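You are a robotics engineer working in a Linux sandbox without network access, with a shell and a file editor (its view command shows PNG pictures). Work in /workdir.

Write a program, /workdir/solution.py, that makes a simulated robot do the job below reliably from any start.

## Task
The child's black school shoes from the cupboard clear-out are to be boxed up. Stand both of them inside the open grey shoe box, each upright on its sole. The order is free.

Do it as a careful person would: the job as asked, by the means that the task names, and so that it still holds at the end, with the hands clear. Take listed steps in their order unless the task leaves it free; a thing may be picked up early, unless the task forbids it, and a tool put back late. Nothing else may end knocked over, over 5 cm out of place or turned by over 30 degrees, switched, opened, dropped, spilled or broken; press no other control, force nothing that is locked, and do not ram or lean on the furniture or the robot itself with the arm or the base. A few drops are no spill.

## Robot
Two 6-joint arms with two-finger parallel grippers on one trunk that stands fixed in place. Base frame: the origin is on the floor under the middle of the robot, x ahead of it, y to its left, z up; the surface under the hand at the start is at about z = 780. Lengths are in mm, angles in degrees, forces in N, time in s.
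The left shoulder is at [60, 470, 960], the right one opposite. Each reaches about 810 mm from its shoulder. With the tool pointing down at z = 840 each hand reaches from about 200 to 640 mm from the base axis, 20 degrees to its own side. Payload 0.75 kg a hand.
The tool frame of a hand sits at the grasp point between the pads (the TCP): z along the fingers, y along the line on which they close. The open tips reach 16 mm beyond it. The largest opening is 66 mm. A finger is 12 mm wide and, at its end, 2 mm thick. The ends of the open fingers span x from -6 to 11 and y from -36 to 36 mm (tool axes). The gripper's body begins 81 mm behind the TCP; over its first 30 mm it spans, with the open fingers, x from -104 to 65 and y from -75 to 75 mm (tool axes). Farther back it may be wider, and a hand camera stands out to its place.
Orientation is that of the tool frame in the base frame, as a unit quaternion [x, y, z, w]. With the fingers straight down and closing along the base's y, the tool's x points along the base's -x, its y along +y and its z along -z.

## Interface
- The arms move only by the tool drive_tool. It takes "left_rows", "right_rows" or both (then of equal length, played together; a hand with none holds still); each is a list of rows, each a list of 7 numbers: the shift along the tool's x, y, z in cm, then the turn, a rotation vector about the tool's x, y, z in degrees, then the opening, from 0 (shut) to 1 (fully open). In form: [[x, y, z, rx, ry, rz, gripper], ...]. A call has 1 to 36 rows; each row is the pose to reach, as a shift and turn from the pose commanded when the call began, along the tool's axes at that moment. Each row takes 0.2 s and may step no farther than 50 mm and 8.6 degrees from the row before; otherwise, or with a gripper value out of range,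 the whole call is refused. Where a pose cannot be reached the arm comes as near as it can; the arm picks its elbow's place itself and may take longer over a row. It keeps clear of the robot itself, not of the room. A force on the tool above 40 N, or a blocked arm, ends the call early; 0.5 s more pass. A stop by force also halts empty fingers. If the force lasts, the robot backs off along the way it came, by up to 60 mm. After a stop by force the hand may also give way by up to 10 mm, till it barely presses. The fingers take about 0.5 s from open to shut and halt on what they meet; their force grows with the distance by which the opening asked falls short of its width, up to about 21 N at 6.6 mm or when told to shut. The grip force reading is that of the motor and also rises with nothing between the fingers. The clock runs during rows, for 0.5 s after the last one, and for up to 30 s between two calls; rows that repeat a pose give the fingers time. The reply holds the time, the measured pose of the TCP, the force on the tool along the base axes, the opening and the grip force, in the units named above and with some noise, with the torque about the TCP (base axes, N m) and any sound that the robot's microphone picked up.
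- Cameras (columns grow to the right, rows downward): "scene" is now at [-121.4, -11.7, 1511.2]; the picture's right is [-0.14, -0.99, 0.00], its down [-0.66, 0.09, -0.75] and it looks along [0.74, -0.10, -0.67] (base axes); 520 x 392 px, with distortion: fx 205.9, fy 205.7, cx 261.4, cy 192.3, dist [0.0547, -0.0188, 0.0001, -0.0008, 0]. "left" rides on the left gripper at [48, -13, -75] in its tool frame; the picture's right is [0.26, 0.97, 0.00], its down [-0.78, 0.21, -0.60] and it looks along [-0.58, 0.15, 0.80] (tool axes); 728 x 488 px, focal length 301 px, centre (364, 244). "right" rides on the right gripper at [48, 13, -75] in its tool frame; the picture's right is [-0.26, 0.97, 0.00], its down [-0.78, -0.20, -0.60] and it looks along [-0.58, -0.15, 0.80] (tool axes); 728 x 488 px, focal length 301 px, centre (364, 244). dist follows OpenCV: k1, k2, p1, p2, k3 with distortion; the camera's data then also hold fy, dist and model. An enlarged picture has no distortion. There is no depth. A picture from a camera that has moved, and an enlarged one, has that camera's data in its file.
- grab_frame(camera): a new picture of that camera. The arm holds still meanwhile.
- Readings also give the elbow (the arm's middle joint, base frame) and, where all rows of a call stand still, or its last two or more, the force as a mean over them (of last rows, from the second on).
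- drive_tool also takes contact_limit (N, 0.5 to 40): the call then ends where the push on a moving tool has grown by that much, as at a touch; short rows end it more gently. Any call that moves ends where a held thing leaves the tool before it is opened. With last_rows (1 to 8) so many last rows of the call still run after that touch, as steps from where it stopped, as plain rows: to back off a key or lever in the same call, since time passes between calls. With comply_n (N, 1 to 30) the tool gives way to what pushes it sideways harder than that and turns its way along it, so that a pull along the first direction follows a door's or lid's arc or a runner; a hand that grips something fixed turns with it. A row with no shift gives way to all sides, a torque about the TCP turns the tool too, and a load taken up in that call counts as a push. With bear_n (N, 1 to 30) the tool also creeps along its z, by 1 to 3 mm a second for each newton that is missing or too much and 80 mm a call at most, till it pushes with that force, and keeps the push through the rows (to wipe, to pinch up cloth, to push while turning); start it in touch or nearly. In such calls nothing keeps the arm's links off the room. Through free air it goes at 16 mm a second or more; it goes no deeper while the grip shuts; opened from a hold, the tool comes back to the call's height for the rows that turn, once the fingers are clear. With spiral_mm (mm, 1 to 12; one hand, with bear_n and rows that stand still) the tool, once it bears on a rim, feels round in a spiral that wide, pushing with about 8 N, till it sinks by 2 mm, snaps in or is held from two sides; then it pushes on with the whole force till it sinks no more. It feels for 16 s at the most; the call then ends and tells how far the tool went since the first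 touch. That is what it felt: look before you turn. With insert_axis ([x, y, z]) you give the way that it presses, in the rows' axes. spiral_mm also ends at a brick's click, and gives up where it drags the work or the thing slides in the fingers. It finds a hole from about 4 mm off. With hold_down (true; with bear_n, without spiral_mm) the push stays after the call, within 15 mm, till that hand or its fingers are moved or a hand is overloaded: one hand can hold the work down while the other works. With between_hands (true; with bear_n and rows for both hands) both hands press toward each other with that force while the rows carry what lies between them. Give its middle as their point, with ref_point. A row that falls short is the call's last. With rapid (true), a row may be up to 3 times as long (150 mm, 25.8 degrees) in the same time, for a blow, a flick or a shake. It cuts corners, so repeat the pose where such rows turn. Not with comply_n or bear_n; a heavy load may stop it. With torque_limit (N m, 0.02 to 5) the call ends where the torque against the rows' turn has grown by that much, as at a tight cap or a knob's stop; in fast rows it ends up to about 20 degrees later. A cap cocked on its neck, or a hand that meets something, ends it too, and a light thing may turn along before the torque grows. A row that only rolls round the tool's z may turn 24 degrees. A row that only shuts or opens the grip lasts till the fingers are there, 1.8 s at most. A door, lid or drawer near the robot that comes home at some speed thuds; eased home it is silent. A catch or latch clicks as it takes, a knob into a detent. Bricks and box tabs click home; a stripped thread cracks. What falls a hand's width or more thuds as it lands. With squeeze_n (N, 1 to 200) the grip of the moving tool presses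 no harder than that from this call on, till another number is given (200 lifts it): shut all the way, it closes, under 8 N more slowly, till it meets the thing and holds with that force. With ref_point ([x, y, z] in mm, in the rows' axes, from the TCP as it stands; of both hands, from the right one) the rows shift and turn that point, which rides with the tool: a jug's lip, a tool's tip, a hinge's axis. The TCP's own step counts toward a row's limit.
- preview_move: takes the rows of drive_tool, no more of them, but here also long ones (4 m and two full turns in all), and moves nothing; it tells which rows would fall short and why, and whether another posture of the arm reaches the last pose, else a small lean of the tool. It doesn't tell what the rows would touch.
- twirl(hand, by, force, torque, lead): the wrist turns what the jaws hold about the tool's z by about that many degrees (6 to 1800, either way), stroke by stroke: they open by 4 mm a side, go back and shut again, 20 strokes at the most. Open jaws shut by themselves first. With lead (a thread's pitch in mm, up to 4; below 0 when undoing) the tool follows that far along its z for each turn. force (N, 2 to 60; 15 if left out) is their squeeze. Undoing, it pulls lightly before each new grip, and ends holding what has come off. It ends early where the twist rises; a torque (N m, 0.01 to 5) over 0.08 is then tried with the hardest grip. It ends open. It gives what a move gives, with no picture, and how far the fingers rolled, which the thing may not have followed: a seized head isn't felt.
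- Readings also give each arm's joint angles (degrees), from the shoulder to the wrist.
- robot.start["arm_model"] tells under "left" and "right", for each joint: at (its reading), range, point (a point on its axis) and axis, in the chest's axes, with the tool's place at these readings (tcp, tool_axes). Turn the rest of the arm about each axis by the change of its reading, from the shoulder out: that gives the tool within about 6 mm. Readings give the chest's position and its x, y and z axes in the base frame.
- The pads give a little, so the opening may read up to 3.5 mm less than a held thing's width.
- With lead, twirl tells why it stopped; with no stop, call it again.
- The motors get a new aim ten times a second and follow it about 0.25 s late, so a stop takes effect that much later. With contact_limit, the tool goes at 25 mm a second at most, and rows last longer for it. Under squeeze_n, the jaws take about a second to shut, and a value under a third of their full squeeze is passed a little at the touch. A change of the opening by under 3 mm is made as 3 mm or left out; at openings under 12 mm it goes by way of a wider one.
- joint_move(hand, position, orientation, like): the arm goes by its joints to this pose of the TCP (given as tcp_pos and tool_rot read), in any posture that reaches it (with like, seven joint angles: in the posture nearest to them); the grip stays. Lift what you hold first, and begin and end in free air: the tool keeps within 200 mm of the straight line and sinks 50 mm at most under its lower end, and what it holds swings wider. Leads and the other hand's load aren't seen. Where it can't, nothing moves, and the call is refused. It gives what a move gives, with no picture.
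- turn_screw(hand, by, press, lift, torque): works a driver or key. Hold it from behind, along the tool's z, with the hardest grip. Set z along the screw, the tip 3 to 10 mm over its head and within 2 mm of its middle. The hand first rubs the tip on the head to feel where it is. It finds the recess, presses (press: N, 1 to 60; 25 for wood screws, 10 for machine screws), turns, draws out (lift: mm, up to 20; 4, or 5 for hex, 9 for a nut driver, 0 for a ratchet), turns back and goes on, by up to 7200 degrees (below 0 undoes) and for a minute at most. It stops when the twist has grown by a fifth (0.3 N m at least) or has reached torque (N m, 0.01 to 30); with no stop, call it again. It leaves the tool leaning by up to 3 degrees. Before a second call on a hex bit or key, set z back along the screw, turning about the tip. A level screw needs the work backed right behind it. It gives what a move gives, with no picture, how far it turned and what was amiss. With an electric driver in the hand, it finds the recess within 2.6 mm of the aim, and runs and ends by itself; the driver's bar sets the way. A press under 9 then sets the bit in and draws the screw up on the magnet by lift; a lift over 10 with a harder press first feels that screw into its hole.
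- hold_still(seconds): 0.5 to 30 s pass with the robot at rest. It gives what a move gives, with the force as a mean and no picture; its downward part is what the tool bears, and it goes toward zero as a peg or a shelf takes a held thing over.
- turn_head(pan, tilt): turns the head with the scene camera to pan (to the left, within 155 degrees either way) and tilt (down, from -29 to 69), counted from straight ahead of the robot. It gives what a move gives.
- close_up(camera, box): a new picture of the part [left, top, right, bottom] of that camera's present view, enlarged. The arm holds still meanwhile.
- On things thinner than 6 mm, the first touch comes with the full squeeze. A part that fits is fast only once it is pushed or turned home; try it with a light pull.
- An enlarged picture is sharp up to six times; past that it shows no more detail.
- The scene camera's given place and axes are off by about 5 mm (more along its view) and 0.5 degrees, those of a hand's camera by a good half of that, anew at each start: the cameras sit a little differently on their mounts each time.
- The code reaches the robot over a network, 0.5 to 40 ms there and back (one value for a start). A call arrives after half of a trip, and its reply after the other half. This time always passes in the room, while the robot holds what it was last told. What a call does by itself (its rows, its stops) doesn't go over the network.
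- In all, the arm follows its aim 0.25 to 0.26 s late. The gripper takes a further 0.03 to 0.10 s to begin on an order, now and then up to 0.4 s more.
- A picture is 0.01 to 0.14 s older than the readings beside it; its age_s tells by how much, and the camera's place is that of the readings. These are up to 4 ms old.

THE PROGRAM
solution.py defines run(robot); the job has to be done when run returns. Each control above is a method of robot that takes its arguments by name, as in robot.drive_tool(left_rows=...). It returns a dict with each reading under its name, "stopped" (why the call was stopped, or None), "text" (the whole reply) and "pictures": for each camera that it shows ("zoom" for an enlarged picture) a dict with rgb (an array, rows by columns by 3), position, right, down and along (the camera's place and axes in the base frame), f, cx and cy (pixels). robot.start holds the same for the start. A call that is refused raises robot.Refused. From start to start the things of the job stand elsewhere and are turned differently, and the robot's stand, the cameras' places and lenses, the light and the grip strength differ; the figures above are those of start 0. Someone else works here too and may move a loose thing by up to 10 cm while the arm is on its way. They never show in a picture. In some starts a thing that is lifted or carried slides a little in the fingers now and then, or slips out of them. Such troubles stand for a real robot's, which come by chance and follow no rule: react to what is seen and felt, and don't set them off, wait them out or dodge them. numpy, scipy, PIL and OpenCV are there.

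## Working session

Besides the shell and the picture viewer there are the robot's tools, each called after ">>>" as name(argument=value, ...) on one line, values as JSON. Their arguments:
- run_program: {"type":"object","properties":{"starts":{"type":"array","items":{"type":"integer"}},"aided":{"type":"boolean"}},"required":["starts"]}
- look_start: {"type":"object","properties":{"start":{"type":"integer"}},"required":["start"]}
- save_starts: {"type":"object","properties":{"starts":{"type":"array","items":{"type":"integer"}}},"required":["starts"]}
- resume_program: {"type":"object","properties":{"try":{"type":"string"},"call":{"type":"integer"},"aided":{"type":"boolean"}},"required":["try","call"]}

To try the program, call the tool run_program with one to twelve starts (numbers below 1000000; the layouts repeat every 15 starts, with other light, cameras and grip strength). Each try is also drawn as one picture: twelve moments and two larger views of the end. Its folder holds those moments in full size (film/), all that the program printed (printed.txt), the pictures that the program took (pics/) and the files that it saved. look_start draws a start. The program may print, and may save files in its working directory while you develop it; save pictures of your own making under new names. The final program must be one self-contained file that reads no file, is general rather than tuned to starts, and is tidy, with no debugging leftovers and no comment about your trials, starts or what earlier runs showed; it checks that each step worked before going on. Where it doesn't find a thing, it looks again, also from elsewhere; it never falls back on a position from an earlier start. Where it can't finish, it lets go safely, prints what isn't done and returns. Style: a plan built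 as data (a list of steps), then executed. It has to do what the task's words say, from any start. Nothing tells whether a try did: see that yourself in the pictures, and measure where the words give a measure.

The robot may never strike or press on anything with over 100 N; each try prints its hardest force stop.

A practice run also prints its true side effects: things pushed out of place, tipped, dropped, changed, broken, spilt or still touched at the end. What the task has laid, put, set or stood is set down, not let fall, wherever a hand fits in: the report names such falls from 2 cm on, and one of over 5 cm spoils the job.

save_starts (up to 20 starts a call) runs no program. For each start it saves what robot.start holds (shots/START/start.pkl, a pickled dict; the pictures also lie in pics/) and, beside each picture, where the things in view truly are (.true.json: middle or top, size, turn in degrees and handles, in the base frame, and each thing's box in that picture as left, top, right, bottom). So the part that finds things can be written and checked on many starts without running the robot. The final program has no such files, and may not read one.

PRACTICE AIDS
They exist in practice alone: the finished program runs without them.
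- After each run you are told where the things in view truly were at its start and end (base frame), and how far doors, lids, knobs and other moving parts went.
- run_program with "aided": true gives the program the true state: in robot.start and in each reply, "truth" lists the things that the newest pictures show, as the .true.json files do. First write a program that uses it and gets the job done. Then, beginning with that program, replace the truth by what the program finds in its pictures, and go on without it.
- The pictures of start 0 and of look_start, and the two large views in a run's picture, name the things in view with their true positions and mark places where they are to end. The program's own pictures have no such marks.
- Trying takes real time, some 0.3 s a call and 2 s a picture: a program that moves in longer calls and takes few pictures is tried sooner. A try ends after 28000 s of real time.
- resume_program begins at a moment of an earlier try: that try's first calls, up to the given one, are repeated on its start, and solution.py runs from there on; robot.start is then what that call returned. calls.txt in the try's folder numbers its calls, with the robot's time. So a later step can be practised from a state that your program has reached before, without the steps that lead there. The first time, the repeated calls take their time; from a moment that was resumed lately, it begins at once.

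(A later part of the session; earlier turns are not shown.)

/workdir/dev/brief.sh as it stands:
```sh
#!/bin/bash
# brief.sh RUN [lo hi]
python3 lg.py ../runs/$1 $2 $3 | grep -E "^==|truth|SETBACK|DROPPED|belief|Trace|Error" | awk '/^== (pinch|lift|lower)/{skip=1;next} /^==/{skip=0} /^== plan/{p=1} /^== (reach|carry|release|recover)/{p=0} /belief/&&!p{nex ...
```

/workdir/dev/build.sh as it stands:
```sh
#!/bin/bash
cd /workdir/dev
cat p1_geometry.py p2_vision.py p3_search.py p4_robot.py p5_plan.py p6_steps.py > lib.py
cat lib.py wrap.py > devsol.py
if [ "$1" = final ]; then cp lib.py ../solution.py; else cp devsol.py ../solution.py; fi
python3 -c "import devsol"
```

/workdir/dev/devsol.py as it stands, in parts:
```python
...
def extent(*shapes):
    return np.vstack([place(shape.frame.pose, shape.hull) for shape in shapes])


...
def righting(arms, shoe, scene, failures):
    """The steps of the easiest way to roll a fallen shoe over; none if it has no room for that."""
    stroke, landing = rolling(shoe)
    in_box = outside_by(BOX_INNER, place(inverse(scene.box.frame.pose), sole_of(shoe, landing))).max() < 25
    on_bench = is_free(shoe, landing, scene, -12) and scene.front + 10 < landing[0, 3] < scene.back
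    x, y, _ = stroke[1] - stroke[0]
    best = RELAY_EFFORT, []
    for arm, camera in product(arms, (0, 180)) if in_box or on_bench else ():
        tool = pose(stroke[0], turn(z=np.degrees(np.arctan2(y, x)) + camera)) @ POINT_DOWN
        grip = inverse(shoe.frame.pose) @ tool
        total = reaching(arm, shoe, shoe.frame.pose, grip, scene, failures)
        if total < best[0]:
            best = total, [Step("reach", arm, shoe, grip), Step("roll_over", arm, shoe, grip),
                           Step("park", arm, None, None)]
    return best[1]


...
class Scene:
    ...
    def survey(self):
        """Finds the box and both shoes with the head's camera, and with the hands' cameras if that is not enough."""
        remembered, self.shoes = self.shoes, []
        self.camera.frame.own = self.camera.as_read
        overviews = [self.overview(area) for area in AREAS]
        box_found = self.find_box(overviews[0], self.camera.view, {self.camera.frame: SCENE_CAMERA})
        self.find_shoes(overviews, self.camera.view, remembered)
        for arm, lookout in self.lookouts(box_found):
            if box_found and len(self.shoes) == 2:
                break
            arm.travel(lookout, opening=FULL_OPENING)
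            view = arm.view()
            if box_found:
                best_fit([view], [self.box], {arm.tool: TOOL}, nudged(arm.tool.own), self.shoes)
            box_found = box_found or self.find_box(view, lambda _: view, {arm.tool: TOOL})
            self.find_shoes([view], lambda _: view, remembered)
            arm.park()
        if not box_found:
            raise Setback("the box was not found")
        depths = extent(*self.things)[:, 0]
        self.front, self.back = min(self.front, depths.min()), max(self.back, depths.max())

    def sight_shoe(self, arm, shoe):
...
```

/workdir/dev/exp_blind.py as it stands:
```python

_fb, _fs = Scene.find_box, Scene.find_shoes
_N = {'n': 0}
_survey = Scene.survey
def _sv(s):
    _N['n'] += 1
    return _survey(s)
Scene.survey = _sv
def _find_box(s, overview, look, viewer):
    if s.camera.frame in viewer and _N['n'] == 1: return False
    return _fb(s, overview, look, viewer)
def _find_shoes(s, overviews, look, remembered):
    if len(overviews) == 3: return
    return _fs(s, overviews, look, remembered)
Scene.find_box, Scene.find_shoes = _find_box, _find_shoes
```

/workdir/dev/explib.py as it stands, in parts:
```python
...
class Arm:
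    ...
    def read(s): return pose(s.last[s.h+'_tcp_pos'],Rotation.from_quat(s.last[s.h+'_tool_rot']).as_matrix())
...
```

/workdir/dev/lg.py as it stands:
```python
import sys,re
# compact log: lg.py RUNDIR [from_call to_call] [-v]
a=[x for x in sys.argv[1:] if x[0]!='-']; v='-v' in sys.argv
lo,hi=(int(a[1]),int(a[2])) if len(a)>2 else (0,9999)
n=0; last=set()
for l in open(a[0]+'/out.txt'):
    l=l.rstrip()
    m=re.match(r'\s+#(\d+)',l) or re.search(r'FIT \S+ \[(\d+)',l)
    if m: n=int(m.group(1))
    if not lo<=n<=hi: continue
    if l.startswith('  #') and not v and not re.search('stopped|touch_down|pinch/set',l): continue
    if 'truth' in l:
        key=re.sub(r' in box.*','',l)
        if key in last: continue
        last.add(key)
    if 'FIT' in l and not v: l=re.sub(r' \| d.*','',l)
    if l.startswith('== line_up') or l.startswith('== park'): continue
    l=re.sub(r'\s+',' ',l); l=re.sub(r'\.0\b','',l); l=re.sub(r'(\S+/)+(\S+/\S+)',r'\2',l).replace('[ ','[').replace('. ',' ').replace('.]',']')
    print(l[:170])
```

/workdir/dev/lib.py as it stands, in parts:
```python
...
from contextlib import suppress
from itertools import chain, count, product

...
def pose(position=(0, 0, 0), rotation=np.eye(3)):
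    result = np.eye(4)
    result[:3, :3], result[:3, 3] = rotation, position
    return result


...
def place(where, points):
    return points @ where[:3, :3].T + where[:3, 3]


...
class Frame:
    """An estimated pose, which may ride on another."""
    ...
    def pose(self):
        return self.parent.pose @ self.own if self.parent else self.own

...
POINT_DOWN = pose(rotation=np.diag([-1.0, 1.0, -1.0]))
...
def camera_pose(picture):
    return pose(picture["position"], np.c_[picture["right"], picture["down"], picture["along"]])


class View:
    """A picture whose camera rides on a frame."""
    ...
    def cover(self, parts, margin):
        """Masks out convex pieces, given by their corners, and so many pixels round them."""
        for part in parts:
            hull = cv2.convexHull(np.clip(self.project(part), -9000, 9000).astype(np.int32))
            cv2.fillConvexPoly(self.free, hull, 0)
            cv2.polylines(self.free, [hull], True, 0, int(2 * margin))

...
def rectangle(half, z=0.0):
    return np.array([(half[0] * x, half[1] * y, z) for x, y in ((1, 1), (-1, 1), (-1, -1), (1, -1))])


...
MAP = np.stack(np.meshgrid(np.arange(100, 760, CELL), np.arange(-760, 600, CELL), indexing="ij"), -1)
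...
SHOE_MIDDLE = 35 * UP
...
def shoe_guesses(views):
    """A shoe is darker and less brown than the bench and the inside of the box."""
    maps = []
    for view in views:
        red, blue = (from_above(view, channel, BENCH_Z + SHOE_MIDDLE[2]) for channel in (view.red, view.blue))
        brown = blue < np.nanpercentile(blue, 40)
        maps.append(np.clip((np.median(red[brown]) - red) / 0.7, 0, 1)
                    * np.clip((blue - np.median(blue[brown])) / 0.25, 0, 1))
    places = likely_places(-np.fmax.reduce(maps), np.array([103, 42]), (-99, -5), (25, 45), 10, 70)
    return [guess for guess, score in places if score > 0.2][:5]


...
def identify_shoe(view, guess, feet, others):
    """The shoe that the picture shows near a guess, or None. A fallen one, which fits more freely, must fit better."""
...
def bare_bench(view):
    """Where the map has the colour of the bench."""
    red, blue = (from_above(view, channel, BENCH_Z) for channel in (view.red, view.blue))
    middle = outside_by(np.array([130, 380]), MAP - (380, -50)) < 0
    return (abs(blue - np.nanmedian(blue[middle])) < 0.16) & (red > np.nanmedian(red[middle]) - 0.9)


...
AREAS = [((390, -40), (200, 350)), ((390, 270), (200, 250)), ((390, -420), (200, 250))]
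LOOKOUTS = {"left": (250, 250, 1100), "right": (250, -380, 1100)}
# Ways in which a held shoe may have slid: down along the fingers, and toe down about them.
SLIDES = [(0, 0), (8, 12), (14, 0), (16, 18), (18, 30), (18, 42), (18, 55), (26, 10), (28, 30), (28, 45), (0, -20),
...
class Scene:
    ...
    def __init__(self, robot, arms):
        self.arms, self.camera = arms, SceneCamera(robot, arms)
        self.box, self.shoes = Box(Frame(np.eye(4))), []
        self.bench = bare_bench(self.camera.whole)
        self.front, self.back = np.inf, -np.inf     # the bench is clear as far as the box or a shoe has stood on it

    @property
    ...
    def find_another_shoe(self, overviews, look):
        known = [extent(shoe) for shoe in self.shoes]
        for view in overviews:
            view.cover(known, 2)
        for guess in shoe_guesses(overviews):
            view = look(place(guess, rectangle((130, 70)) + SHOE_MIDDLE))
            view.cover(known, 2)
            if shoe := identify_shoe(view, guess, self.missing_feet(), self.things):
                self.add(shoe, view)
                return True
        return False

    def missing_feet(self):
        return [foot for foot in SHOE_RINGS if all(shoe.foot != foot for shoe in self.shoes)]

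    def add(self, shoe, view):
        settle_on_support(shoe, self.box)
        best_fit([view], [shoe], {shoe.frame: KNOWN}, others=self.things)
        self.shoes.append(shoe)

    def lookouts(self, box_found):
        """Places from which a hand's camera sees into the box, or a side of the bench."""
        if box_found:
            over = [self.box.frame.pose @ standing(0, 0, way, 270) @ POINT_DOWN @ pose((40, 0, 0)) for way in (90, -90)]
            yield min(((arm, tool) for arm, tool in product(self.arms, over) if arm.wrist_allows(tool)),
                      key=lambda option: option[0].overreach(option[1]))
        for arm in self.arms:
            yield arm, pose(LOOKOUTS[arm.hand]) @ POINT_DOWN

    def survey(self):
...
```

View /workdir/dev/a.png

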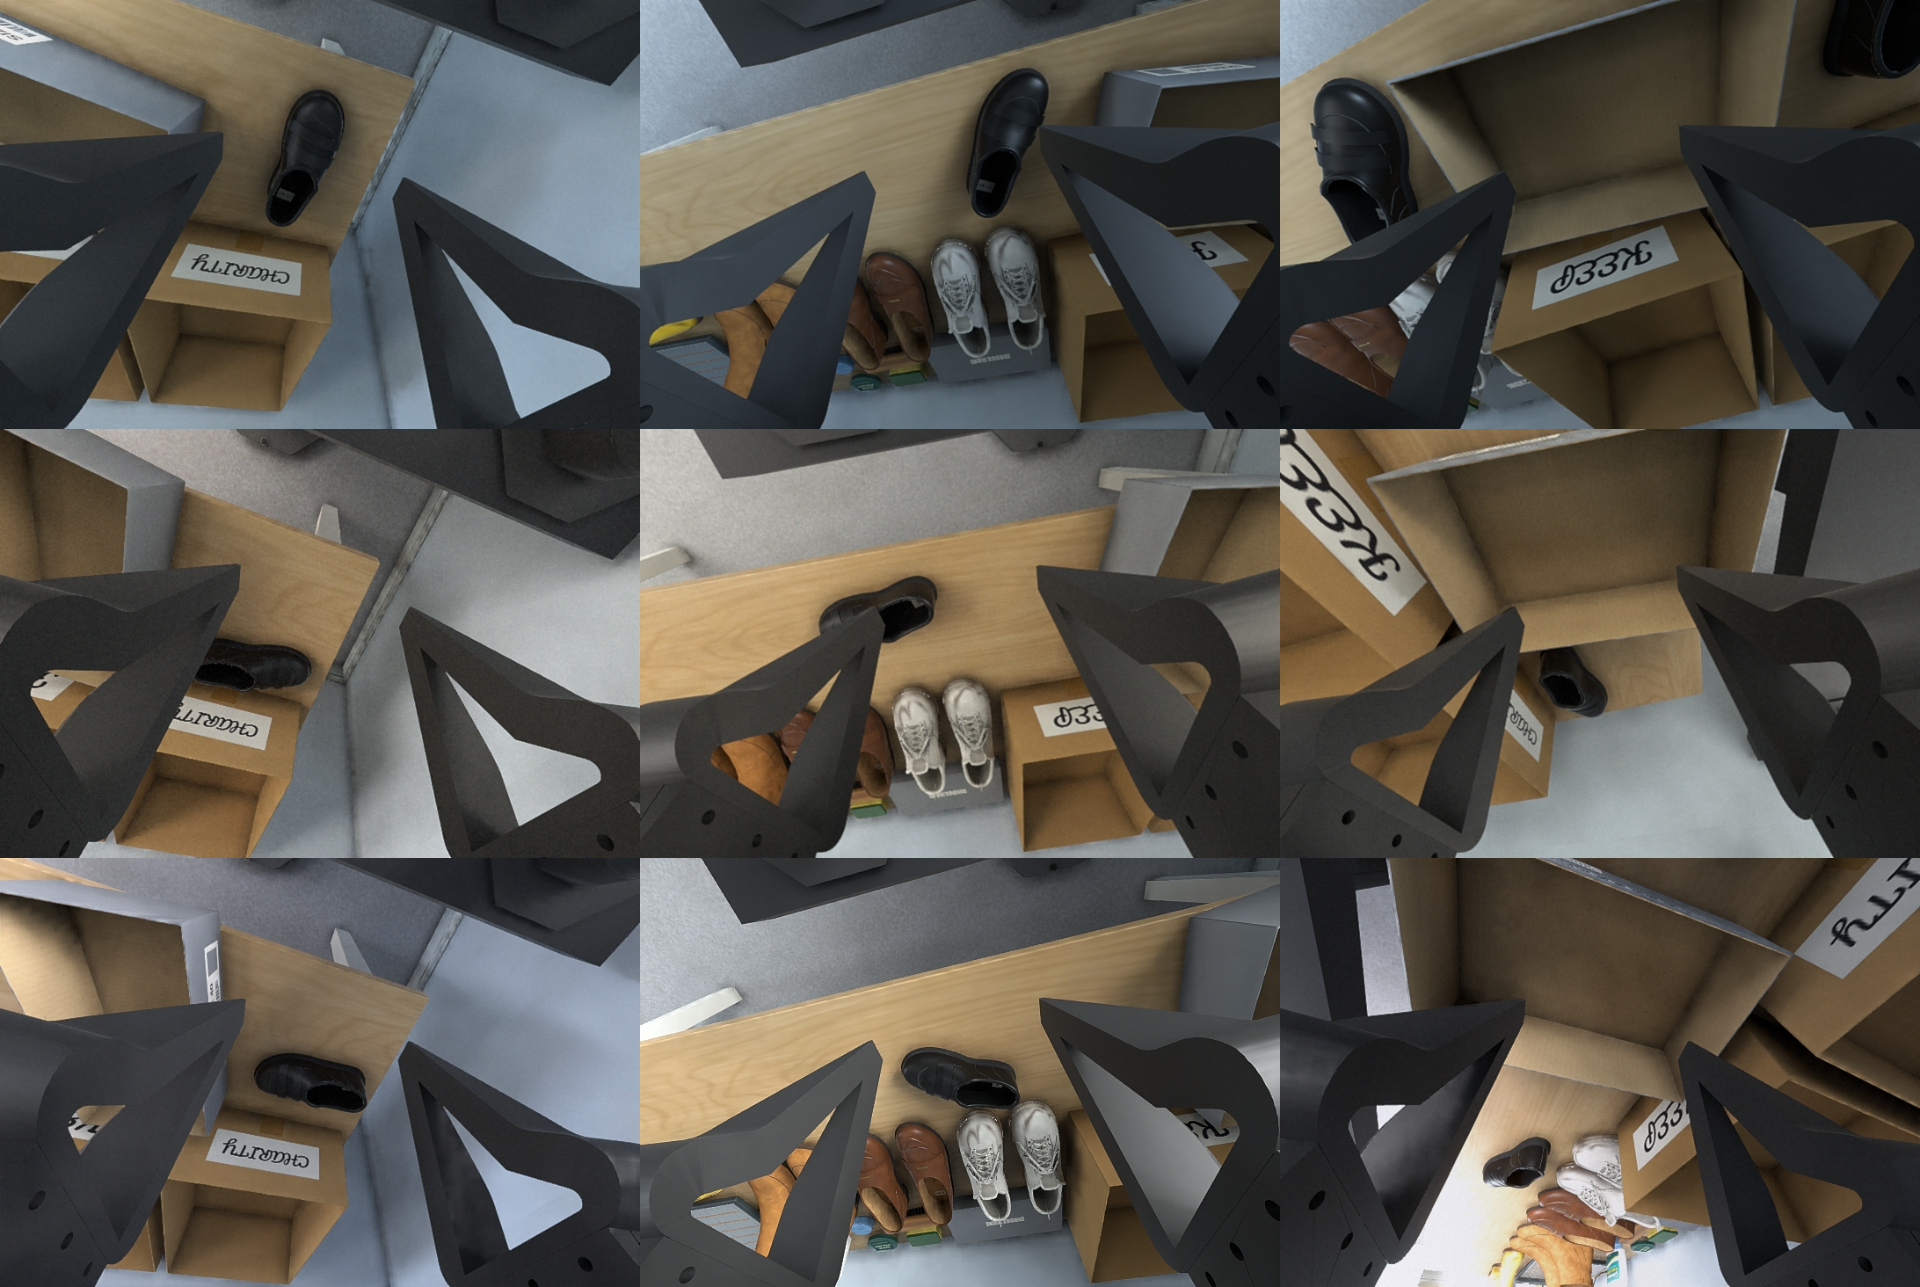

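```bash
cd /workdir/dev; mkdir -p old3; cp p*.py old3/; python3 - <<'E'
import re
s=open('p6_steps.py').read()
s=s.replace('''LOOKOUTS = {"left": (250, 250, 1100), "right": (250, -380, 1100)}
''','''# Places from which a hand's camera sees the middle and the sides of the bench.
LOOKOUTS = [("left", (290, 60, 1060)), ("right", (290, -100, 1060)),
            ("left", (250, 250, 1100)), ("right", (250, -380, 1100))]
''')
s=s.replace('''        self.bench = bare_bench(self.camera.whole)
''','''        self.bench = bare_bench(self.camera.whole)
        self.edge = MAP[(self.bench.mean(1) > 0.2).argmax(), 0, 0]
''')
s=s.replace('''        for guess in shoe_guesses(overviews):
            view = look(place(guess, rectangle((130, 70)) + SHOE_MIDDLE))
            view.cover(known, 2)
            if shoe := identify_shoe(view, guess, self.missing_feet(), self.things):
                self.add(shoe, view)
                return True
        return False
''','''        for guess in islice(filter(self.over_bench, shoe_guesses(overviews)), 5):
            view = look(place(guess, rectangle((130, 70)) + SHOE_MIDDLE))
            view.cover(known, 2)
            shoe = identify_shoe(view, guess, self.missing_feet(), self.things)
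            if shoe and self.over_bench(shoe.frame.pose):
                self.add(shoe, view)
                return True
        return False

    def over_bench(self, where):
        return place(where, SHOE_MIDDLE)[0] > self.edge - 10
''')
s=s.replace('''        """Places from which a hand's camera sees into the box, or a side of the bench."""
''','''        """The arms and poses from which to look again: into the box first, if its place is known."""
''')
s=s.replace('''        for arm in self.arms:
            yield arm, pose(LOOKOUTS[arm.hand]) @ POINT_DOWN
''','''        for (hand, position), arm in product(LOOKOUTS, self.arms):
            if arm.hand == hand:
                yield arm, pose(position) @ POINT_DOWN
''')
open('p6_steps.py','w').write(s)
s=open('p3_search.py').read()
s=s.replace("if score > 0.2][:5]","if score > 0.2]")
open('p3_search.py','w').write(s)
s=open('p1_geometry.py').read()
s=s.replace("from itertools import chain, count, product","from itertools import chain, count, islice, product")
open('p1_geometry.py','w').write(s)
E
./build.sh; cat > tedge.py <<'E'
import glob,json,cv2,pickle,numpy as np
from lib import *
out=[]
for d in sorted(glob.glob('../runs/02[345]_start*')):
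    log=pickle.load(open(d+'/log.pkl','rb'))
    f=[x for x in sorted(glob.glob(d+'/pics/*_scene.png')) if '000_' not in x][0]
    j=json.load(open(f[:-4]+'.json'))
    pic=[r['pictures']['scene'] for n,t,kw,r in log if n=='grab_frame' and 'scene' in r['pictures']][0]
    pic=dict(pic,rgb=cv2.imread(f)[:,:,::-1])
    fr=Frame(camera_pose(pic)); v=View(pic,fr,fr.own); b=bare_bench(v)
    s=int(d.split('start')[1])
    print(d[8:],s%15,MAP[(b.mean(1)>0.2).argmax(),0,0],np.round(b.mean(1)[20:56:3],2))
E
python3 tedge.py
```

```text
023_start14 14 240.0 [0.   0.   0.   0.   0.   0.23 0.68 0.66 0.66 0.68 0.71 0.74]
023_start27 12 232.0 [0.   0.   0.   0.   0.   0.81 0.69 0.62 0.6  0.59 0.53 0.38]
023_start3 3 268.0 [0.   0.   0.   0.   0.   0.   0.   0.   0.65 0.66 0.65 0.65]
023_start32 2 224.0 [0.   0.   0.   0.   0.71 0.66 0.62 0.59 0.58 0.57 0.63 0.68]
023_start33 3 268.0 [0.   0.   0.   0.   0.   0.   0.   0.   0.66 0.66 0.66 0.65]
023_start34 4 208.0 [0.   0.09 0.09 0.86 0.86 0.6  0.56 0.54 0.52 0.51 0.5  0.49]
023_start35 5 208.0 [0.   0.   0.07 0.72 0.75 0.72 0.69 0.61 0.59 0.55 0.56 0.55]
023_start36 6 236.0 [0.   0.   0.   0.   0.   0.7  0.89 0.87 0.83 0.78 0.74 0.69]
023_start37 7 276.0 [0.   0.   0.   0.   0.   0.   0.   0.   0.48 0.66 0.66 0.61]
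023_start38 8 280.0 [0.   0.   0.   0.   0.   0.   0.   0.   0.   0.79 0.75 0.74]
023_start50 5 212.0 [0.   0.   0.08 0.73 0.78 0.74 0.71 0.64 0.58 0.54 0.56 0.59]
023_start9 9 240.0 [0.   0.   0.   0.   0.   0.84 0.89 0.87 0.85 0.79 0.72 0.67]
024_start14 14 240.0 [0.   0.   0.   0.   0.   0.23 0.68 0.66 0.66 0.68 0.71 0.74]
024_start27 12 232.0 [0.   0.   0.   0.   0.   0.81 0.69 0.62 0.6  0.59 0.52 0.38]
024_start3 3 268.0 [0.   0.   0.   0.   0.   0.   0.   0.   0.66 0.66 0.65 0.65]
024_start34 4 208.0 [0.   0.08 0.09 0.86 0.86 0.61 0.56 0.54 0.52 0.51 0.5  0.49]
024_start38 8 280.0 [0.   0.   0.   0.   0.   0.   0.   0.   0.   0.79 0.75 0.74]
024_start9 9 240.0 [0.   0.   0.   0.   0.   0.84 0.89 0.87 0.85 0.79 0.72 0.67]
025_start39 9 240.0 [0.   0.   0.   0.   0.   0.82 0.9  0.87 0.85 0.79 0.72 0.66]
025_start40 10 220.0 [0.   0.   0.   0.   0.81 0.81 0.81 0.77 0.57 0.57 0.56 0.55]
025_start41 11 244.0 [0.   0.   0.   0.   0.   0.   0.87 0.86 0.82 0.74 0.67 0.6 ]
025_start42 12 232.0 [0.   0.   0.   0.   0.   0.8  0.66 0.62 0.61 0.6  0.49 0.38]
025_start43 13 240.0 [0.   0.   0.   0.   0.   0.74 0.85 0.86 0.86 0.79 0.76 0.63]
025_start44 14 236.0 [0.   0.   0.   0.   0.   0.69 0.66 0.66 0.65 0.68 0.71 0.7 ]
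025_start47 2 232.0 [0.   0.   0.   0.   0.14 0.69 0.64 0.61 0.59 0.57 0.59 0.66]
025_start52 7 280.0 [0.   0.   0.   0.   0.   0.   0.   0.   0.   0.68 0.67 0.66]
025_start53 8 284.0 [0.   0.   0.   0.   0.   0.   0.   0.   0.   0.79 0.74 0.74]
025_start56 11 236.0 [0.   0.   0.   0.   0.   0.76 0.89 0.85 0.78 0.71 0.65 0.58]
025_start57 12 228.0 [0.   0.   0.   0.   0.63 0.77 0.63 0.61 0.59 0.59 0.45 0.37]
025_start58 13 232.0 [0.   0.   0.   0.   0.   0.84 0.85 0.85 0.81 0.76 0.67 0.57]
```

```bash
cd /workdir/dev; python3 - <<'E'
s=open('p6_steps.py').read()
s=s.replace('''        self.edge = MAP[(self.bench.mean(1) > 0.2).argmax(), 0, 0]
        self.front, self.back = np.inf, -np.inf     # the bench is clear as far as the box or a shoe has stood on it
''','''        self.front = MAP[(self.bench.mean(1) > 0.2).argmax(), 0, 0]     # the bench's near edge
        self.back = -np.inf     # the bench is clear as far as the box or a shoe has stood on it
''')
s=s.replace("self.edge - 10","self.front - 10")
s=s.replace('''        depths = extent(*self.things)[:, 0]
        self.front, self.back = min(self.front, depths.min()), max(self.back, depths.max())
''','''        self.back = max(self.back, extent(*self.things)[:, 0].max())
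''')
open('p6_steps.py','w').write(s)
s=open('p5_plan.py').read()
s=s.replace("scene.front + 10 < landing[0, 3]","scene.front + 25 < landing[0, 3]")
open('p5_plan.py','w').write(s)
E
grep -n "front" p*.py tplan.py | head -20; ./build.sh; cat devsol.py exp_blind.py > ../solution.py
```

```text
p5_plan.py:178:    on_bench = is_free(shoe, landing, scene, -12) and scene.front + 25 < landing[0, 3] < scene.back
p6_steps.py:39:        self.front = MAP[(self.bench.mean(1) > 0.2).argmax(), 0, 0]     # the bench's near edge
p6_steps.py:85:        return place(where, SHOE_MIDDLE)[0] > self.front - 10
p6_steps.py:287:        for shift in np.linspace(np.clip((scene.front + scene.back) / 2 - tool[0, 3], -80, 80), 0, 9):
tplan.py:12:    sc.front=extent(sc.box,*sc.shoes)[:,0].min()
```

>>> run_program(starts=[0,3,4,8,7], aided=true)

```text
start 0: the program ran to its end; ended at 272 s after 219 calls; force stops 0; side effects: none; picture: runs/027_start0/film.png
truly, at the start (base frame, mm): school shoe middle [385.0, 275.0, 815.0], turned 169.0 degrees; shoe box top [410.0, -41.0, 784.0], turned -99.0 degrees; school shoe middle [350.0, -331.0, 815.0], turned 150.0 degrees; shoe box middle [410.0, -41.0, 838.0], turned -99.0 degrees; trainer middle [645.0, -346.0, 836.0], turned 179.0 degrees; trainer middle [645.0, -459.0, 836.0], turned -178.0 degrees
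truly, at the end (base frame, mm): school shoe middle [383.0, 0.0, 819.0], turned -116.0 degrees; school shoe middle [445.0, -88.0, 819.0], turned -105.0 degrees
Both shoes stand in the box.

start 3: the program ran to its end; ended at 194 s after 137 calls; force stops 0; side effects: none; picture: runs/027_start3/film.png
truly, at the start (base frame, mm): school shoe middle [534.0, 212.0, 815.0], turned 95.0 degrees; shoe box top [420.0, -52.0, 784.0], turned -7.0 degrees; school shoe middle [383.0, -509.0, 815.0], turned -75.0 degrees; shoe box middle [420.0, -52.0, 838.0], turned -7.0 degrees; trainer middle [695.0, -396.0, 836.0], turned 179.0 degrees; trainer middle [695.0, -509.0, 836.0], turned -178.0 degrees; keep box middle [840.0, -165.0, 865.0], turned -90.0 degrees; smooth leather loafer middle [700.0, -641.0, 823.0], turned 179.0 degrees
truly, at the end (base frame, mm): school shoe middle [392.0, -7.0, 819.0], turned -8.0 degrees; shoe box top [435.0, -51.0, 784.0], turned -6.0 degrees; school shoe middle [466.0, -99.0, 819.0], turned -2.0 degrees
Setback: the shoe is not where it should be
Both shoes stand in the box.

start 4: the program ran to its end; ended at 166 s after 112 calls; force stops 0; side effects: none; picture: runs/027_start4/film.png
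truly, at the start (base frame, mm): school shoe middle [360.0, 220.0, 815.0], turned -98.0 degrees; shoe box top [335.0, -68.0, 784.0], turned 89.0 degrees; school shoe middle [314.0, -428.0, 815.0], turned -137.0 degrees; trainer middle [595.0, -346.0, 836.0], turned 179.0 degrees; shoe box middle [335.0, -68.0, 838.0], turned 89.0 degrees; trainer middle [595.0, -459.0, 836.0], turned -178.0 degrees; keep box middle [740.0, -115.0, 865.0], turned -90.0 degrees; smooth leather loafer middle [600.0, -591.0, 823.0], turned 179.0 degrees
truly, at the end (base frame, mm): school shoe middle [309.0, -29.0, 819.0], turned -107.0 degrees; school shoe middle [376.0, -108.0, 819.0], turned -98.0 degrees
Both shoes stand in the box.

start 8: the program ran to its end; ended at 208 s after 122 calls; force stops 0; side effects: none; picture: runs/027_start8/film.png
truly, at the start (base frame, mm): school shoe middle [488.0, 313.0, 815.0], turned -81.0 degrees; shoe box top [436.0, 52.0, 784.0], turned -172.0 degrees; school shoe middle [464.0, -417.0, 815.0], turned -111.0 degrees; shoe box middle [436.0, 52.0, 838.0], turned -172.0 degrees; trainer middle [695.0, -296.0, 836.0], turned 179.0 degrees; trainer middle [695.0, -409.0, 836.0], turned -178.0 degrees
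truly, at the end (base frame, mm): school shoe middle [472.0, 89.0, 819.0], turned -6.0 degrees; shoe box top [441.0, 52.0, 784.0], turned -173.0 degrees; school shoe middle [401.0, 8.0, 819.0], turned 7.0 degrees
Both shoes stand in the box.

start 7: the program ran to its end; ended at 311 s after 206 calls; force stops 0; side effects: none; picture: runs/027_start7/film.png
truly, at the start (base frame, mm): school shoe middle [431.0, 262.0, 815.0], turned 76.0 degrees; shoe box top [426.0, -139.0, 784.0], turned -172.0 degrees; school shoe middle [353.0, -431.0, 815.0], turned 97.0 degrees; shoe box middle [426.0, -139.0, 838.0], turned -172.0 degrees; trainer middle [695.0, -396.0, 836.0], turned 179.0 degrees; trainer middle [695.0, -509.0, 836.0], turned -178.0 degrees
truly, at the end (base frame, mm): school shoe middle [453.0, -95.0, 819.0], turned 1.0 degrees; shoe box top [426.0, -137.0, 784.0], turned -172.0 degrees; school shoe middle [396.0, -175.0, 819.0], turned -179.0 degrees
Setback: the box was not found
Setback: the shoe slipped out of the fingers
Both shoes stand in the box.
```

```bash
cd /workdir/dev; ./brief.sh 027_start3; echo; ./brief.sh 027_start7 | head -40; grep -n "find_box" ../runs/027_start7/out.txt | cut -c1-120 | awk '{print $3,$5,$6}' | tr '\n' ';'
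```

```text
== plan
 belief 1 [553.6 200.4 780 ] yaw 90.1 tilt 0 in box [85.3 279.8 0 ] yaw 101.5 tilt 0
 belief -1 [346.7 -512.8 780 ] yaw -79.2 tilt 0 in box [24 -460.3 -0 ] yaw -67.8 tilt 0
 truth [534, 212, 815] 95 0 [780, 850]
 truth [383, -509, 815] -75 0 [780, 850]
== reach left 1 [-45 23.5 43 ] yaw 178 tilt 0
!!!! SETBACK the shoe is not where it should be
 truth [442, 192, 815] 101 0 [780, 850] in box [-7.9 244.9] 108 box [420, -52], -7)
== recover
== plan
 belief 1 [439.2 189.9 780 ] yaw 99.7 tilt 0 in box [-8.2 244.1 0 ] yaw 107.2 tilt 0
 belief -1 [379 -513 780] yaw -75.4 tilt 0 in box [23.9 -460.6 -0 ] yaw -67.9 tilt 0
== reach left 1 [-45 -26.5 43 ] yaw 177 tilt 0
== carry left 1 [-39.8 40.4 4 ] yaw -1.2 tilt 0
 truth [362, 14, 1019] -9 10 [966, 1072] in box [-65.6 58.4] -2 box [420, -52], -7)
== release left 1 [-39.8 40.4 4 ] yaw -1.2 tilt 0
 truth [388, -6, 819] -8 0 [784, 854] in box [-47 38.6] -1 box [430, -50], -7)
== reach right -1 [-45 26.5 43 ] yaw 3 tilt 0
== carry right -1 [39.8 -44.6 4 ] yaw 6.8 tilt 0
 truth [441, -118, 1009] -1 17 [944, 1075] in box [19.2 -66.2] 6 box [430, -50], -7)
== release right -1 [39.8 -44.6 4 ] yaw 6.8 tilt 0
 truth [466, -99, 819] -2 0 [784, 854] in box [35.8 -44.5] 4 box [435, -51], -6)
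== plan
 belief 1 [388.6 -10 784 ] yaw -8.5 tilt 0 in box [-47.7 38.7 4 ] yaw -1.9 tilt 0
 belief -1 [462.9 -101.8 784 ] yaw -2.6 tilt 0 in box [36.7 -43.9 4 ] yaw 4 tilt 0

== plan
!!!! SETBACK the box was not found
 belief 1 [415.4 237.7 785.5] yaw 70.1 tilt 5.1 in box [415.4 237.7 785.5] yaw 70.1 tilt 5.1
 belief -1 [371.6 -425.9 780 ] yaw 97.9 tilt 0 in box [371.6 -425.9 780 ] yaw 97.9 tilt 0
 truth [431, 262, 815] 76 0 [780, 850]
 truth [353, -431, 815] 97 0 [780, 850]
== recover
== plan
 belief 1 [425.7 269.2 780 ] yaw 75.5 tilt 0 in box [61.9 400 0 ] yaw 67.7 tilt 0
 belief -1 [344.4 -427 780 ] yaw 96.5 tilt 0 in box [-113.5 -278.6 -0 ] yaw 88.6 tilt 0
== reach left 1 [-45 23.5 43 ] yaw 178 tilt 0
!!!! SETBACK the shoe slipped out of the fingers
== recover
== plan
 belief 1 [417.7 255.3 780 ] yaw 71.1 tilt 0 in box [51.9 387.3 -0 ] yaw 63.2 tilt 0
 belief -1 [344.1 -425.4 780 ] yaw 96.5 tilt 0 in box [-113.8 -277 0 ] yaw 88.7 tilt 0
== reach left 1 [-45 23.5 43 ] yaw -2 tilt 0
== carry left 1 [390 44.6 780 ] yaw 7.8 tilt 0
 truth [396, 43, 1023] 9 2 [984, 1061] in box [4.4 -184.4] -179 box [426, -139], -172)
== release left 1 [390 44.6 780 ] yaw 7.8 tilt 0
== reach right 1 [-45 -26.5 43 ] yaw -3 tilt 0
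== carry right 1 [34.9 39.6 4 ] yaw -6.8 tilt 0
 truth [449, -92, 1027] 1 1 [991, 1063] in box [-29.3 -43.3] 173 box [426, -139], -172)
== release right 1 [34.9 39.6 4 ] yaw -6.8 tilt 0
 truth [452, -99, 819] 2 0 [784, 854] in box [-31.3 -36 ] 174 box [426, -139], -172)
== reach right -1 [-45 -23.5 43 ] yaw -178 tilt 0
== carry right -1 [-36.5 -36.6 4 ] yaw 171.4 tilt 0
 truth [402, -183, 1020] 180 5 [976, 1064] in box [29.9 40.2] -8 box [426, -139], -172)
== release right -1 [-36.5 -39.6 4 ] yaw 172.9 tilt 0
 truth [453, -95, 819] 1 0 [784, 854] in box [-32.6 -37.8] 173 box [426, -137], -172)
 truth [396, -175, 819] -179 0 [784, 854] in box [35 33.5] -7 box [426, -137], -172)
== plan
 belief 1 [447.6 -90.4 784 ] yaw 1.3 tilt 0 in box [32.7 39.3 4 ] yaw -6.5 tilt 0
 belief -1 [389.6 -170.2 784 ] yaw -179.4 tilt 0 in box [-35.6 -32 4 ] yaw 172.8 tilt 0
plan/survey/find_box Box 0.19;plan/survey/find_box Box 0.2;plan/survey/find_box Box 0.16;plan/survey/find_box Box 0.15;plan/survey/find_box Box 0.11;plan/survey/find_box Box 0.13;plan/survey/find_box Box 0.17;plan/survey/find_box Box 0.16;plan/survey/find_box Box 0.14;plan/survey/find_box Box 0.16;plan/survey/find_box Box 0.16;plan/survey/find_box Box 0.05;plan/survey/find_box Box 0.15;plan/survey/find_box Box 0.14;plan/survey/find_box Box 0.14;plan/survey/find_box Box 0.23;plan/survey/find_box Box 0.13;plan/survey/find_box Box 0.29;plan/survey/find_box Box 0.03;plan/survey/find_box Box 0.19;plan/survey/find_box Box 0.19;plan/survey/find_box Box 0.24;plan/survey/find_box Box 0.14;plan/survey/find_box Box 0.2;plan/survey/find_box Box 0.2;plan/survey/find_box Box 0.16;plan/survey/find_box Box 0.23;plan/survey/find_box Box 0.24;plan/survey/find_box Box 0.14;plan/survey/find_box Box 0.33;plan/survey/find_box Box 0.26;plan/survey/find_box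 Box 0.23;plan/survey/find_box Box 0.21;plan/survey/find_box Box 0.22;plan/survey/find_box Box 0.21;plan/survey/find_box Box 0.23;plan/survey/find_box Box 0.23;plan/survey/find_box Box 0.21;plan/survey/find_box Box 0.21;plan/survey/find_box Box 0.25;plan/survey/find_box Box 0.77;plan/survey/find_box Box 0.77;plan/survey/find_box Box 0.76;
```

View /workdir/runs/027_start3/film.png

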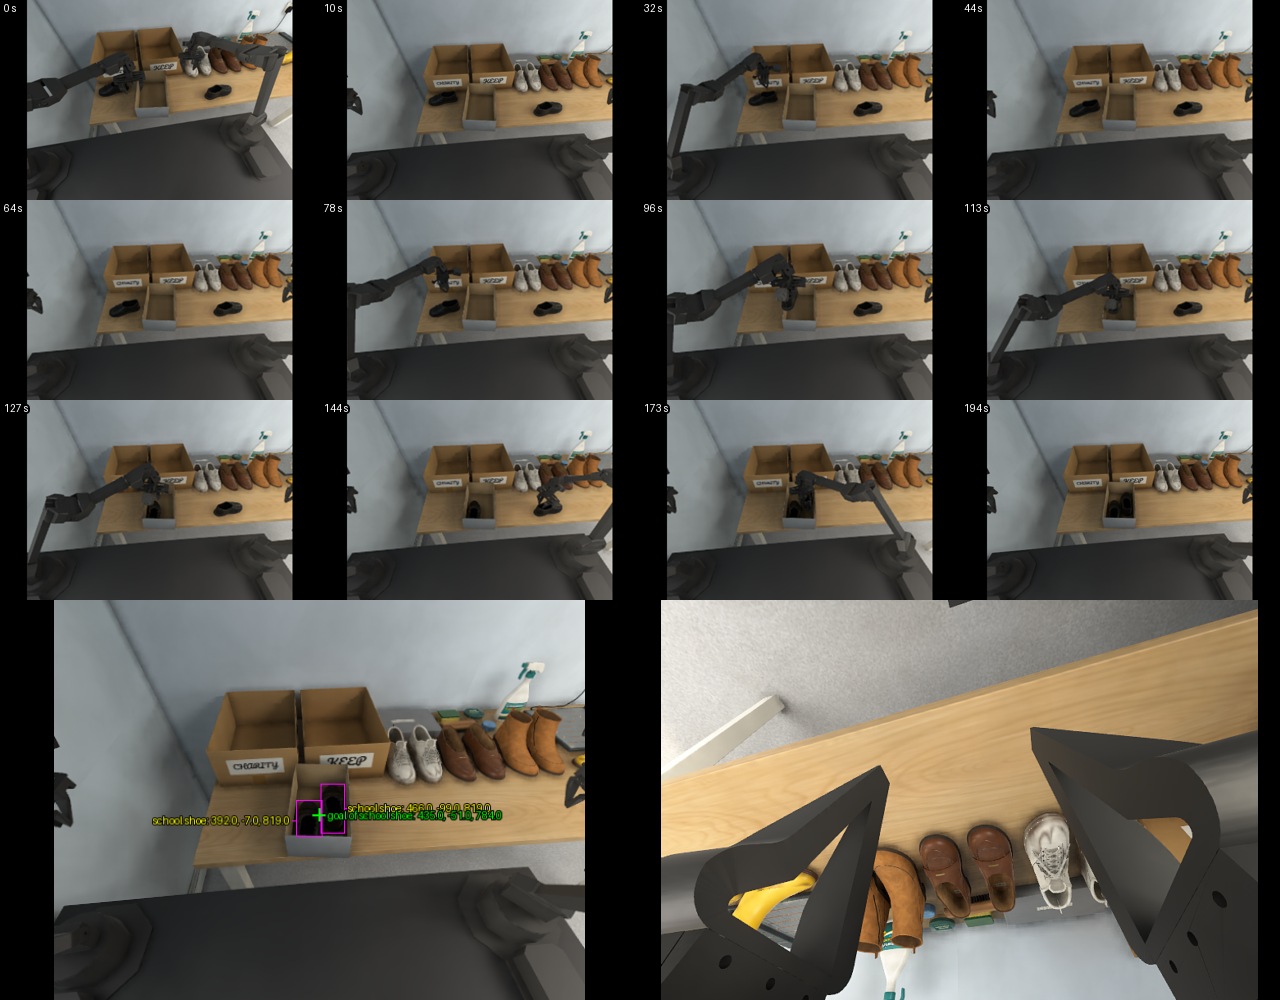

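```bash
cd /workdir/dev; python3 lg.py ../runs/027_start3 | awk '/== carry left/{p=1} p' | head -60 | cut -c1-220
```

```text
== carry left 1 [-39.8 40.4 4 ] yaw -1.2 tilt 0
 belief 1 [363 9.6 988.4] yaw -8.1 tilt 4 in box [-60.2 55.4 208.4] yaw -0.6 tilt 4
 truth [362, 14, 1019] -9 10 [966, 1072] in box [-65.6 58.4] -2 ([420, -52], -7)
== lower left 1 [-39.8 40.4 4 ] yaw -1.2 tilt 0
 FIT sight_load/sight_box [58] Box 0.8 [0.8] [415.5 -53.2 780 ] yaw -7.5 tilt 0
 FIT sight_goal/sight_load [57, 58] Shoe 1 0.85 [0.81, 0.92] [356.8 11 981.8] yaw -9.2 tilt 9.2
 FIT line_up/sight_goal [57, 58] Box 0.75 [0.64, 0.8, 0.82, 0.92] [415.6 -53.2 780 ] yaw -7.5 tilt 0
 belief 1 [355.1 11 983.2] yaw -9 tilt 9.7 in box [-68.3 55.7 203.2] yaw -1.5 tilt 9.7
 truth [362, 14, 1019] -9 10 [965, 1072] in box [-65.6 58.4] -2 ([420, -52], -7)
 FIT sight_load/sight_box [62] Box 0.81 [0.81] [415.5 -53.3 780 ] yaw -7.5 tilt 0
 FIT sight_goal/sight_load [61, 62] Shoe 1 0.86 [0.89, 0.81] [368.6 0.9 937.7] yaw -10.4 tilt 19.1
 FIT line_up/sight_goal [61, 62] Box 0.8 [0.78, 0.8, 0.89, 0.81] [415.5 -53.3 780 ] yaw -7.5 tilt 0
 belief 1 [368.6 0.7 937.9] yaw -10.4 tilt 19 in box [-53.6 47.4 157.9] yaw -2.9 tilt 19
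 truth [380, 2, 972] -10 20 [903, 1040] in box [-46.3 48.7] -3 ([420, -52], -7)
 FIT sight_load/sight_box [65] Box 0.8 [0.8] [415.6 -53.3 780 ] yaw -7.5 tilt 0
 FIT sight_goal/sight_load [64, 65] Shoe 1 0.85 [0.91, 0.76] [381.7 -1.8 926.6] yaw -10.2 tilt 21.1
 FIT line_up/sight_goal [64, 65] Box 0.8 [0.81, 0.8, 0.9, 0.75] [415.6 -53.3 780 ] yaw -7.5 tilt 0
 belief 1 [381.9 -1.8 926.3] yaw -10.2 tilt 21.1 in box [-40 46.6 146.3] yaw -2.7 tilt 21.1
 truth [394, -1, 960] -10 22 [888, 1033] in box [-32 47.5] -3 ([420, -52], -7)
 FIT sight_load/sight_box [70] Box 0.79 [0.79] [415.6 -53.3 780 ] yaw -7.5 tilt 0
 FIT sight_goal/sight_load [69, 70] Shoe 1 0.79 [0.88, 0.66] [388.3 -13.1 868.8] yaw -11.1 tilt 26.1
 FIT line_up/sight_goal [69, 70] Box 0.79 [0.81, 0.79, 0.86, 0.66] [415.6 -53.3 780 ] yaw -7.5 tilt 0
 belief 1 [384.2 -12.9 874.1] yaw -10.8 tilt 26.4 in box [-36.3 36 94.1] yaw -3.3 tilt 26.4
 truth [403, -13, 903] -11 27 [824, 981] in box [-21.6 36.6] -4 ([420, -52], -7)
 #77 t=119.4 move/drive left 9 [341.7 -33.4 865 ] F [-13.1, 23.2, -4.1] w 3.6 32.9 8 stopped in row 3 (left hand): the force on the tool changed by as much as w
 #78 t=121.6 move/drive left 8 [339.9 -33.2 845.5] F [-11.2, 20.6, 2.5] w 3.6 33.5 35
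 #79 t=122.3 move/drive left 1 [340.6 -33 850.3] F [-1.6, 3.2, -0.4] w 3.6 32.3
 belief 1 [350.2 2.3 777.2] yaw -9.4 tilt 35.3 in box [-72.1 46.6 -2.8] yaw -2 tilt 35.3
 truth [388, -8, 825] -8 4 [787, 864] in box [-46.8 36.6] -1 ([430, -50], -7)
== release left 1 [-39.8 40.4 4 ] yaw -1.2 tilt 0
 FIT release/sight_box [83] Box 0.81 [0.81] [426.9 -51.2 780 ] yaw -6.9 tilt 0
 FIT release [82, 83] Box 0.8 [0.76, 0.81] [426.9 -51.2 780 ] yaw -6.9 tilt 0
 FIT release [82, 83] Shoe 1 0.77 [0.74, 0.82] [383.1 -7 784 ] yaw -8.2 tilt 0.9
 belief 1 [383.1 -7 784 ] yaw -8.2 tilt 0 in box [-48.9 38.6 4 ] yaw -1.3 tilt 0
 truth [388, -6, 819] -8 0 [784, 854] in box [-47 38.6] -1 ([430, -50], -7)
== reach right -1 [-45 26.5 43 ] yaw 3 tilt 0
 FIT reach/sight_shoe [88] Shoe -1 0.96 [0.96] [376.9 -512.6 780 ] yaw -74.1 tilt 0
 FIT reach/sight_shoe [93] Shoe -1 0.93 [0.93] [377 -512.4 780 ] yaw -73.7 tilt 0
 belief -1 [377 -512.4 780 ] yaw -73.7 tilt 0 in box [6.2 -463.9 -0 ] yaw -66.7 tilt 0
== pinch right -1 [-45 26.5 43 ] yaw 3 tilt 0
 #97 t=146.4 set_fingers/drive right 3 [396.9 -462.1 818.7] F [6, -0.5, 11.3] w 3 33.1
 FIT pinch [98] Shoe -1 0.83 [0.83] [371.8 -510 779 ] yaw -74.7 tilt 0.5
 belief -1 [371.8 -510 779 ] yaw -74.7 tilt 0.5 in box [0.8 -462.1 -1 ] yaw -67.7 tilt 0.5
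 truth [373, -509, 815] -80 1 [780, 851] in box [-0.6 -462.5] -73 ([430, -50], -7)
== lift right -1
 FIT sight_load/sight_box [101] Box 0.65 [0.65] [426.9 -51.1 780 ] yaw -7 tilt 0
 FIT lift/sight_load [100, 101] Shoe -1 0.74 [0.82, 0.69] [403.8 -493.5 956.3] yaw -74.2 tilt 22.7
 belief -1 [403.8 -493.5 956.3] yaw -74.2 tilt 22.7 in box [31.2 -442 176.3] yaw -67.2 tilt 22.7
 truth [414, -503, 992] -77 22 [918, 1065] in box [0 0] 0 []
== carry right -1 [39.8 -44.6 4 ] yaw 6.8 tilt 0
 belief -1 [437 -114 971.9] yaw -0.3 tilt 13.7 in box [17.7 -61.2 191.9] yaw 6.8 tilt 13.7
 truth [441, -118, 1009] -1 17 [944, 1075] in box [19.2 -66.2] 6 ([430, -50], -7)
== lower right -1 [39.8 -44.6 4 ] yaw 6.8 tilt 0
 FIT sight_load/sight_box [104] Box 0.82 [0.82] [426.4 -51.1 780 ] yaw -7 tilt 0
 FIT sight_goal/sight_load [103, 104] Shoe -1 0.83 [0.85, 0.82] [435 -121 973.1] yaw 0.2 tilt 15.3
 FIT line_up/sight_goal [103, 104] Box 0.84 [0.97, 0.82, 0.87, 0.82, 0.77, 0.83] [426.5 -51.1 780 ] yaw -7 tilt 0
 belief -1 [429 -120.2 978.7] yaw 0.1 tilt 15.9 in box [10.9 -68.3 198.7] yaw 7 tilt 15.9
 truth [442, -117, 1009] -1 17 [944, 1075] in box [20.1 -65 ] 6 ([430, -50], -7)
 FIT sight_load/sight_box [108] Box 0.84 [0.84] [426.8 -51 780 ] yaw -7 tilt 0
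 FIT sight_goal/sight_load [107, 108] Shoe -1 0.87 [0.84, 0.9] [459.4 -104.6 944.7] yaw 0.1 tilt 15.3
```

```bash
cd /workdir/dev; python3 - <<'E'
import cv2,glob,numpy as np
fs=[]
for s in (0,3,4,8,7):
    f=sorted(glob.glob(f'../runs/027_start{s}/pics/*_left.png')+glob.glob(f'../runs/027_start{s}/pics/*_right.png'))
    f=[x for x in f if '000_' not in x][:2]; print(f); fs+=f
ims=[cv2.resize(cv2.imread(f),(480,322)) for f in fs]+[np.zeros((322,480,3),np.uint8)]*2
cv2.imwrite('a.png',np.vstack([np.hstack(ims[i:i+4]) for i in (0,4,8)]))
E
for s in 0 3 4 8; do grep "find_box" ../runs/027_start$s/out.txt | awk '{print $3,$5}' | head -24| tr '\n' ';'; echo; done
```

```text
['../runs/027_start0/pics/010_left.png', '../runs/027_start0/pics/014_right.png']
['../runs/027_start3/pics/012_left.png', '../runs/027_start3/pics/016_right.png']
['../runs/027_start4/pics/011_left.png', '../runs/027_start4/pics/015_right.png']
['../runs/027_start8/pics/011_left.png', '../runs/027_start8/pics/015_right.png']
['../runs/027_start7/pics/012_left.png', '../runs/027_start7/pics/016_right.png']
[9] 0.91;[105] 0.87;[160] 0.89;[216] 0.88;
[11] 0.39;[11] 0.09;[11] 0.08;[11] 0.78;[29] 0.81;[134] 0.84;
[10] 0.16;[10] 0.21;[10] 0.18;[10] 0.31;[10] 0.14;[10] 0.31;[10] 0.34;[10] 0.97;[109] 0.9;
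[10] 0.66;[119] 0.83;
```

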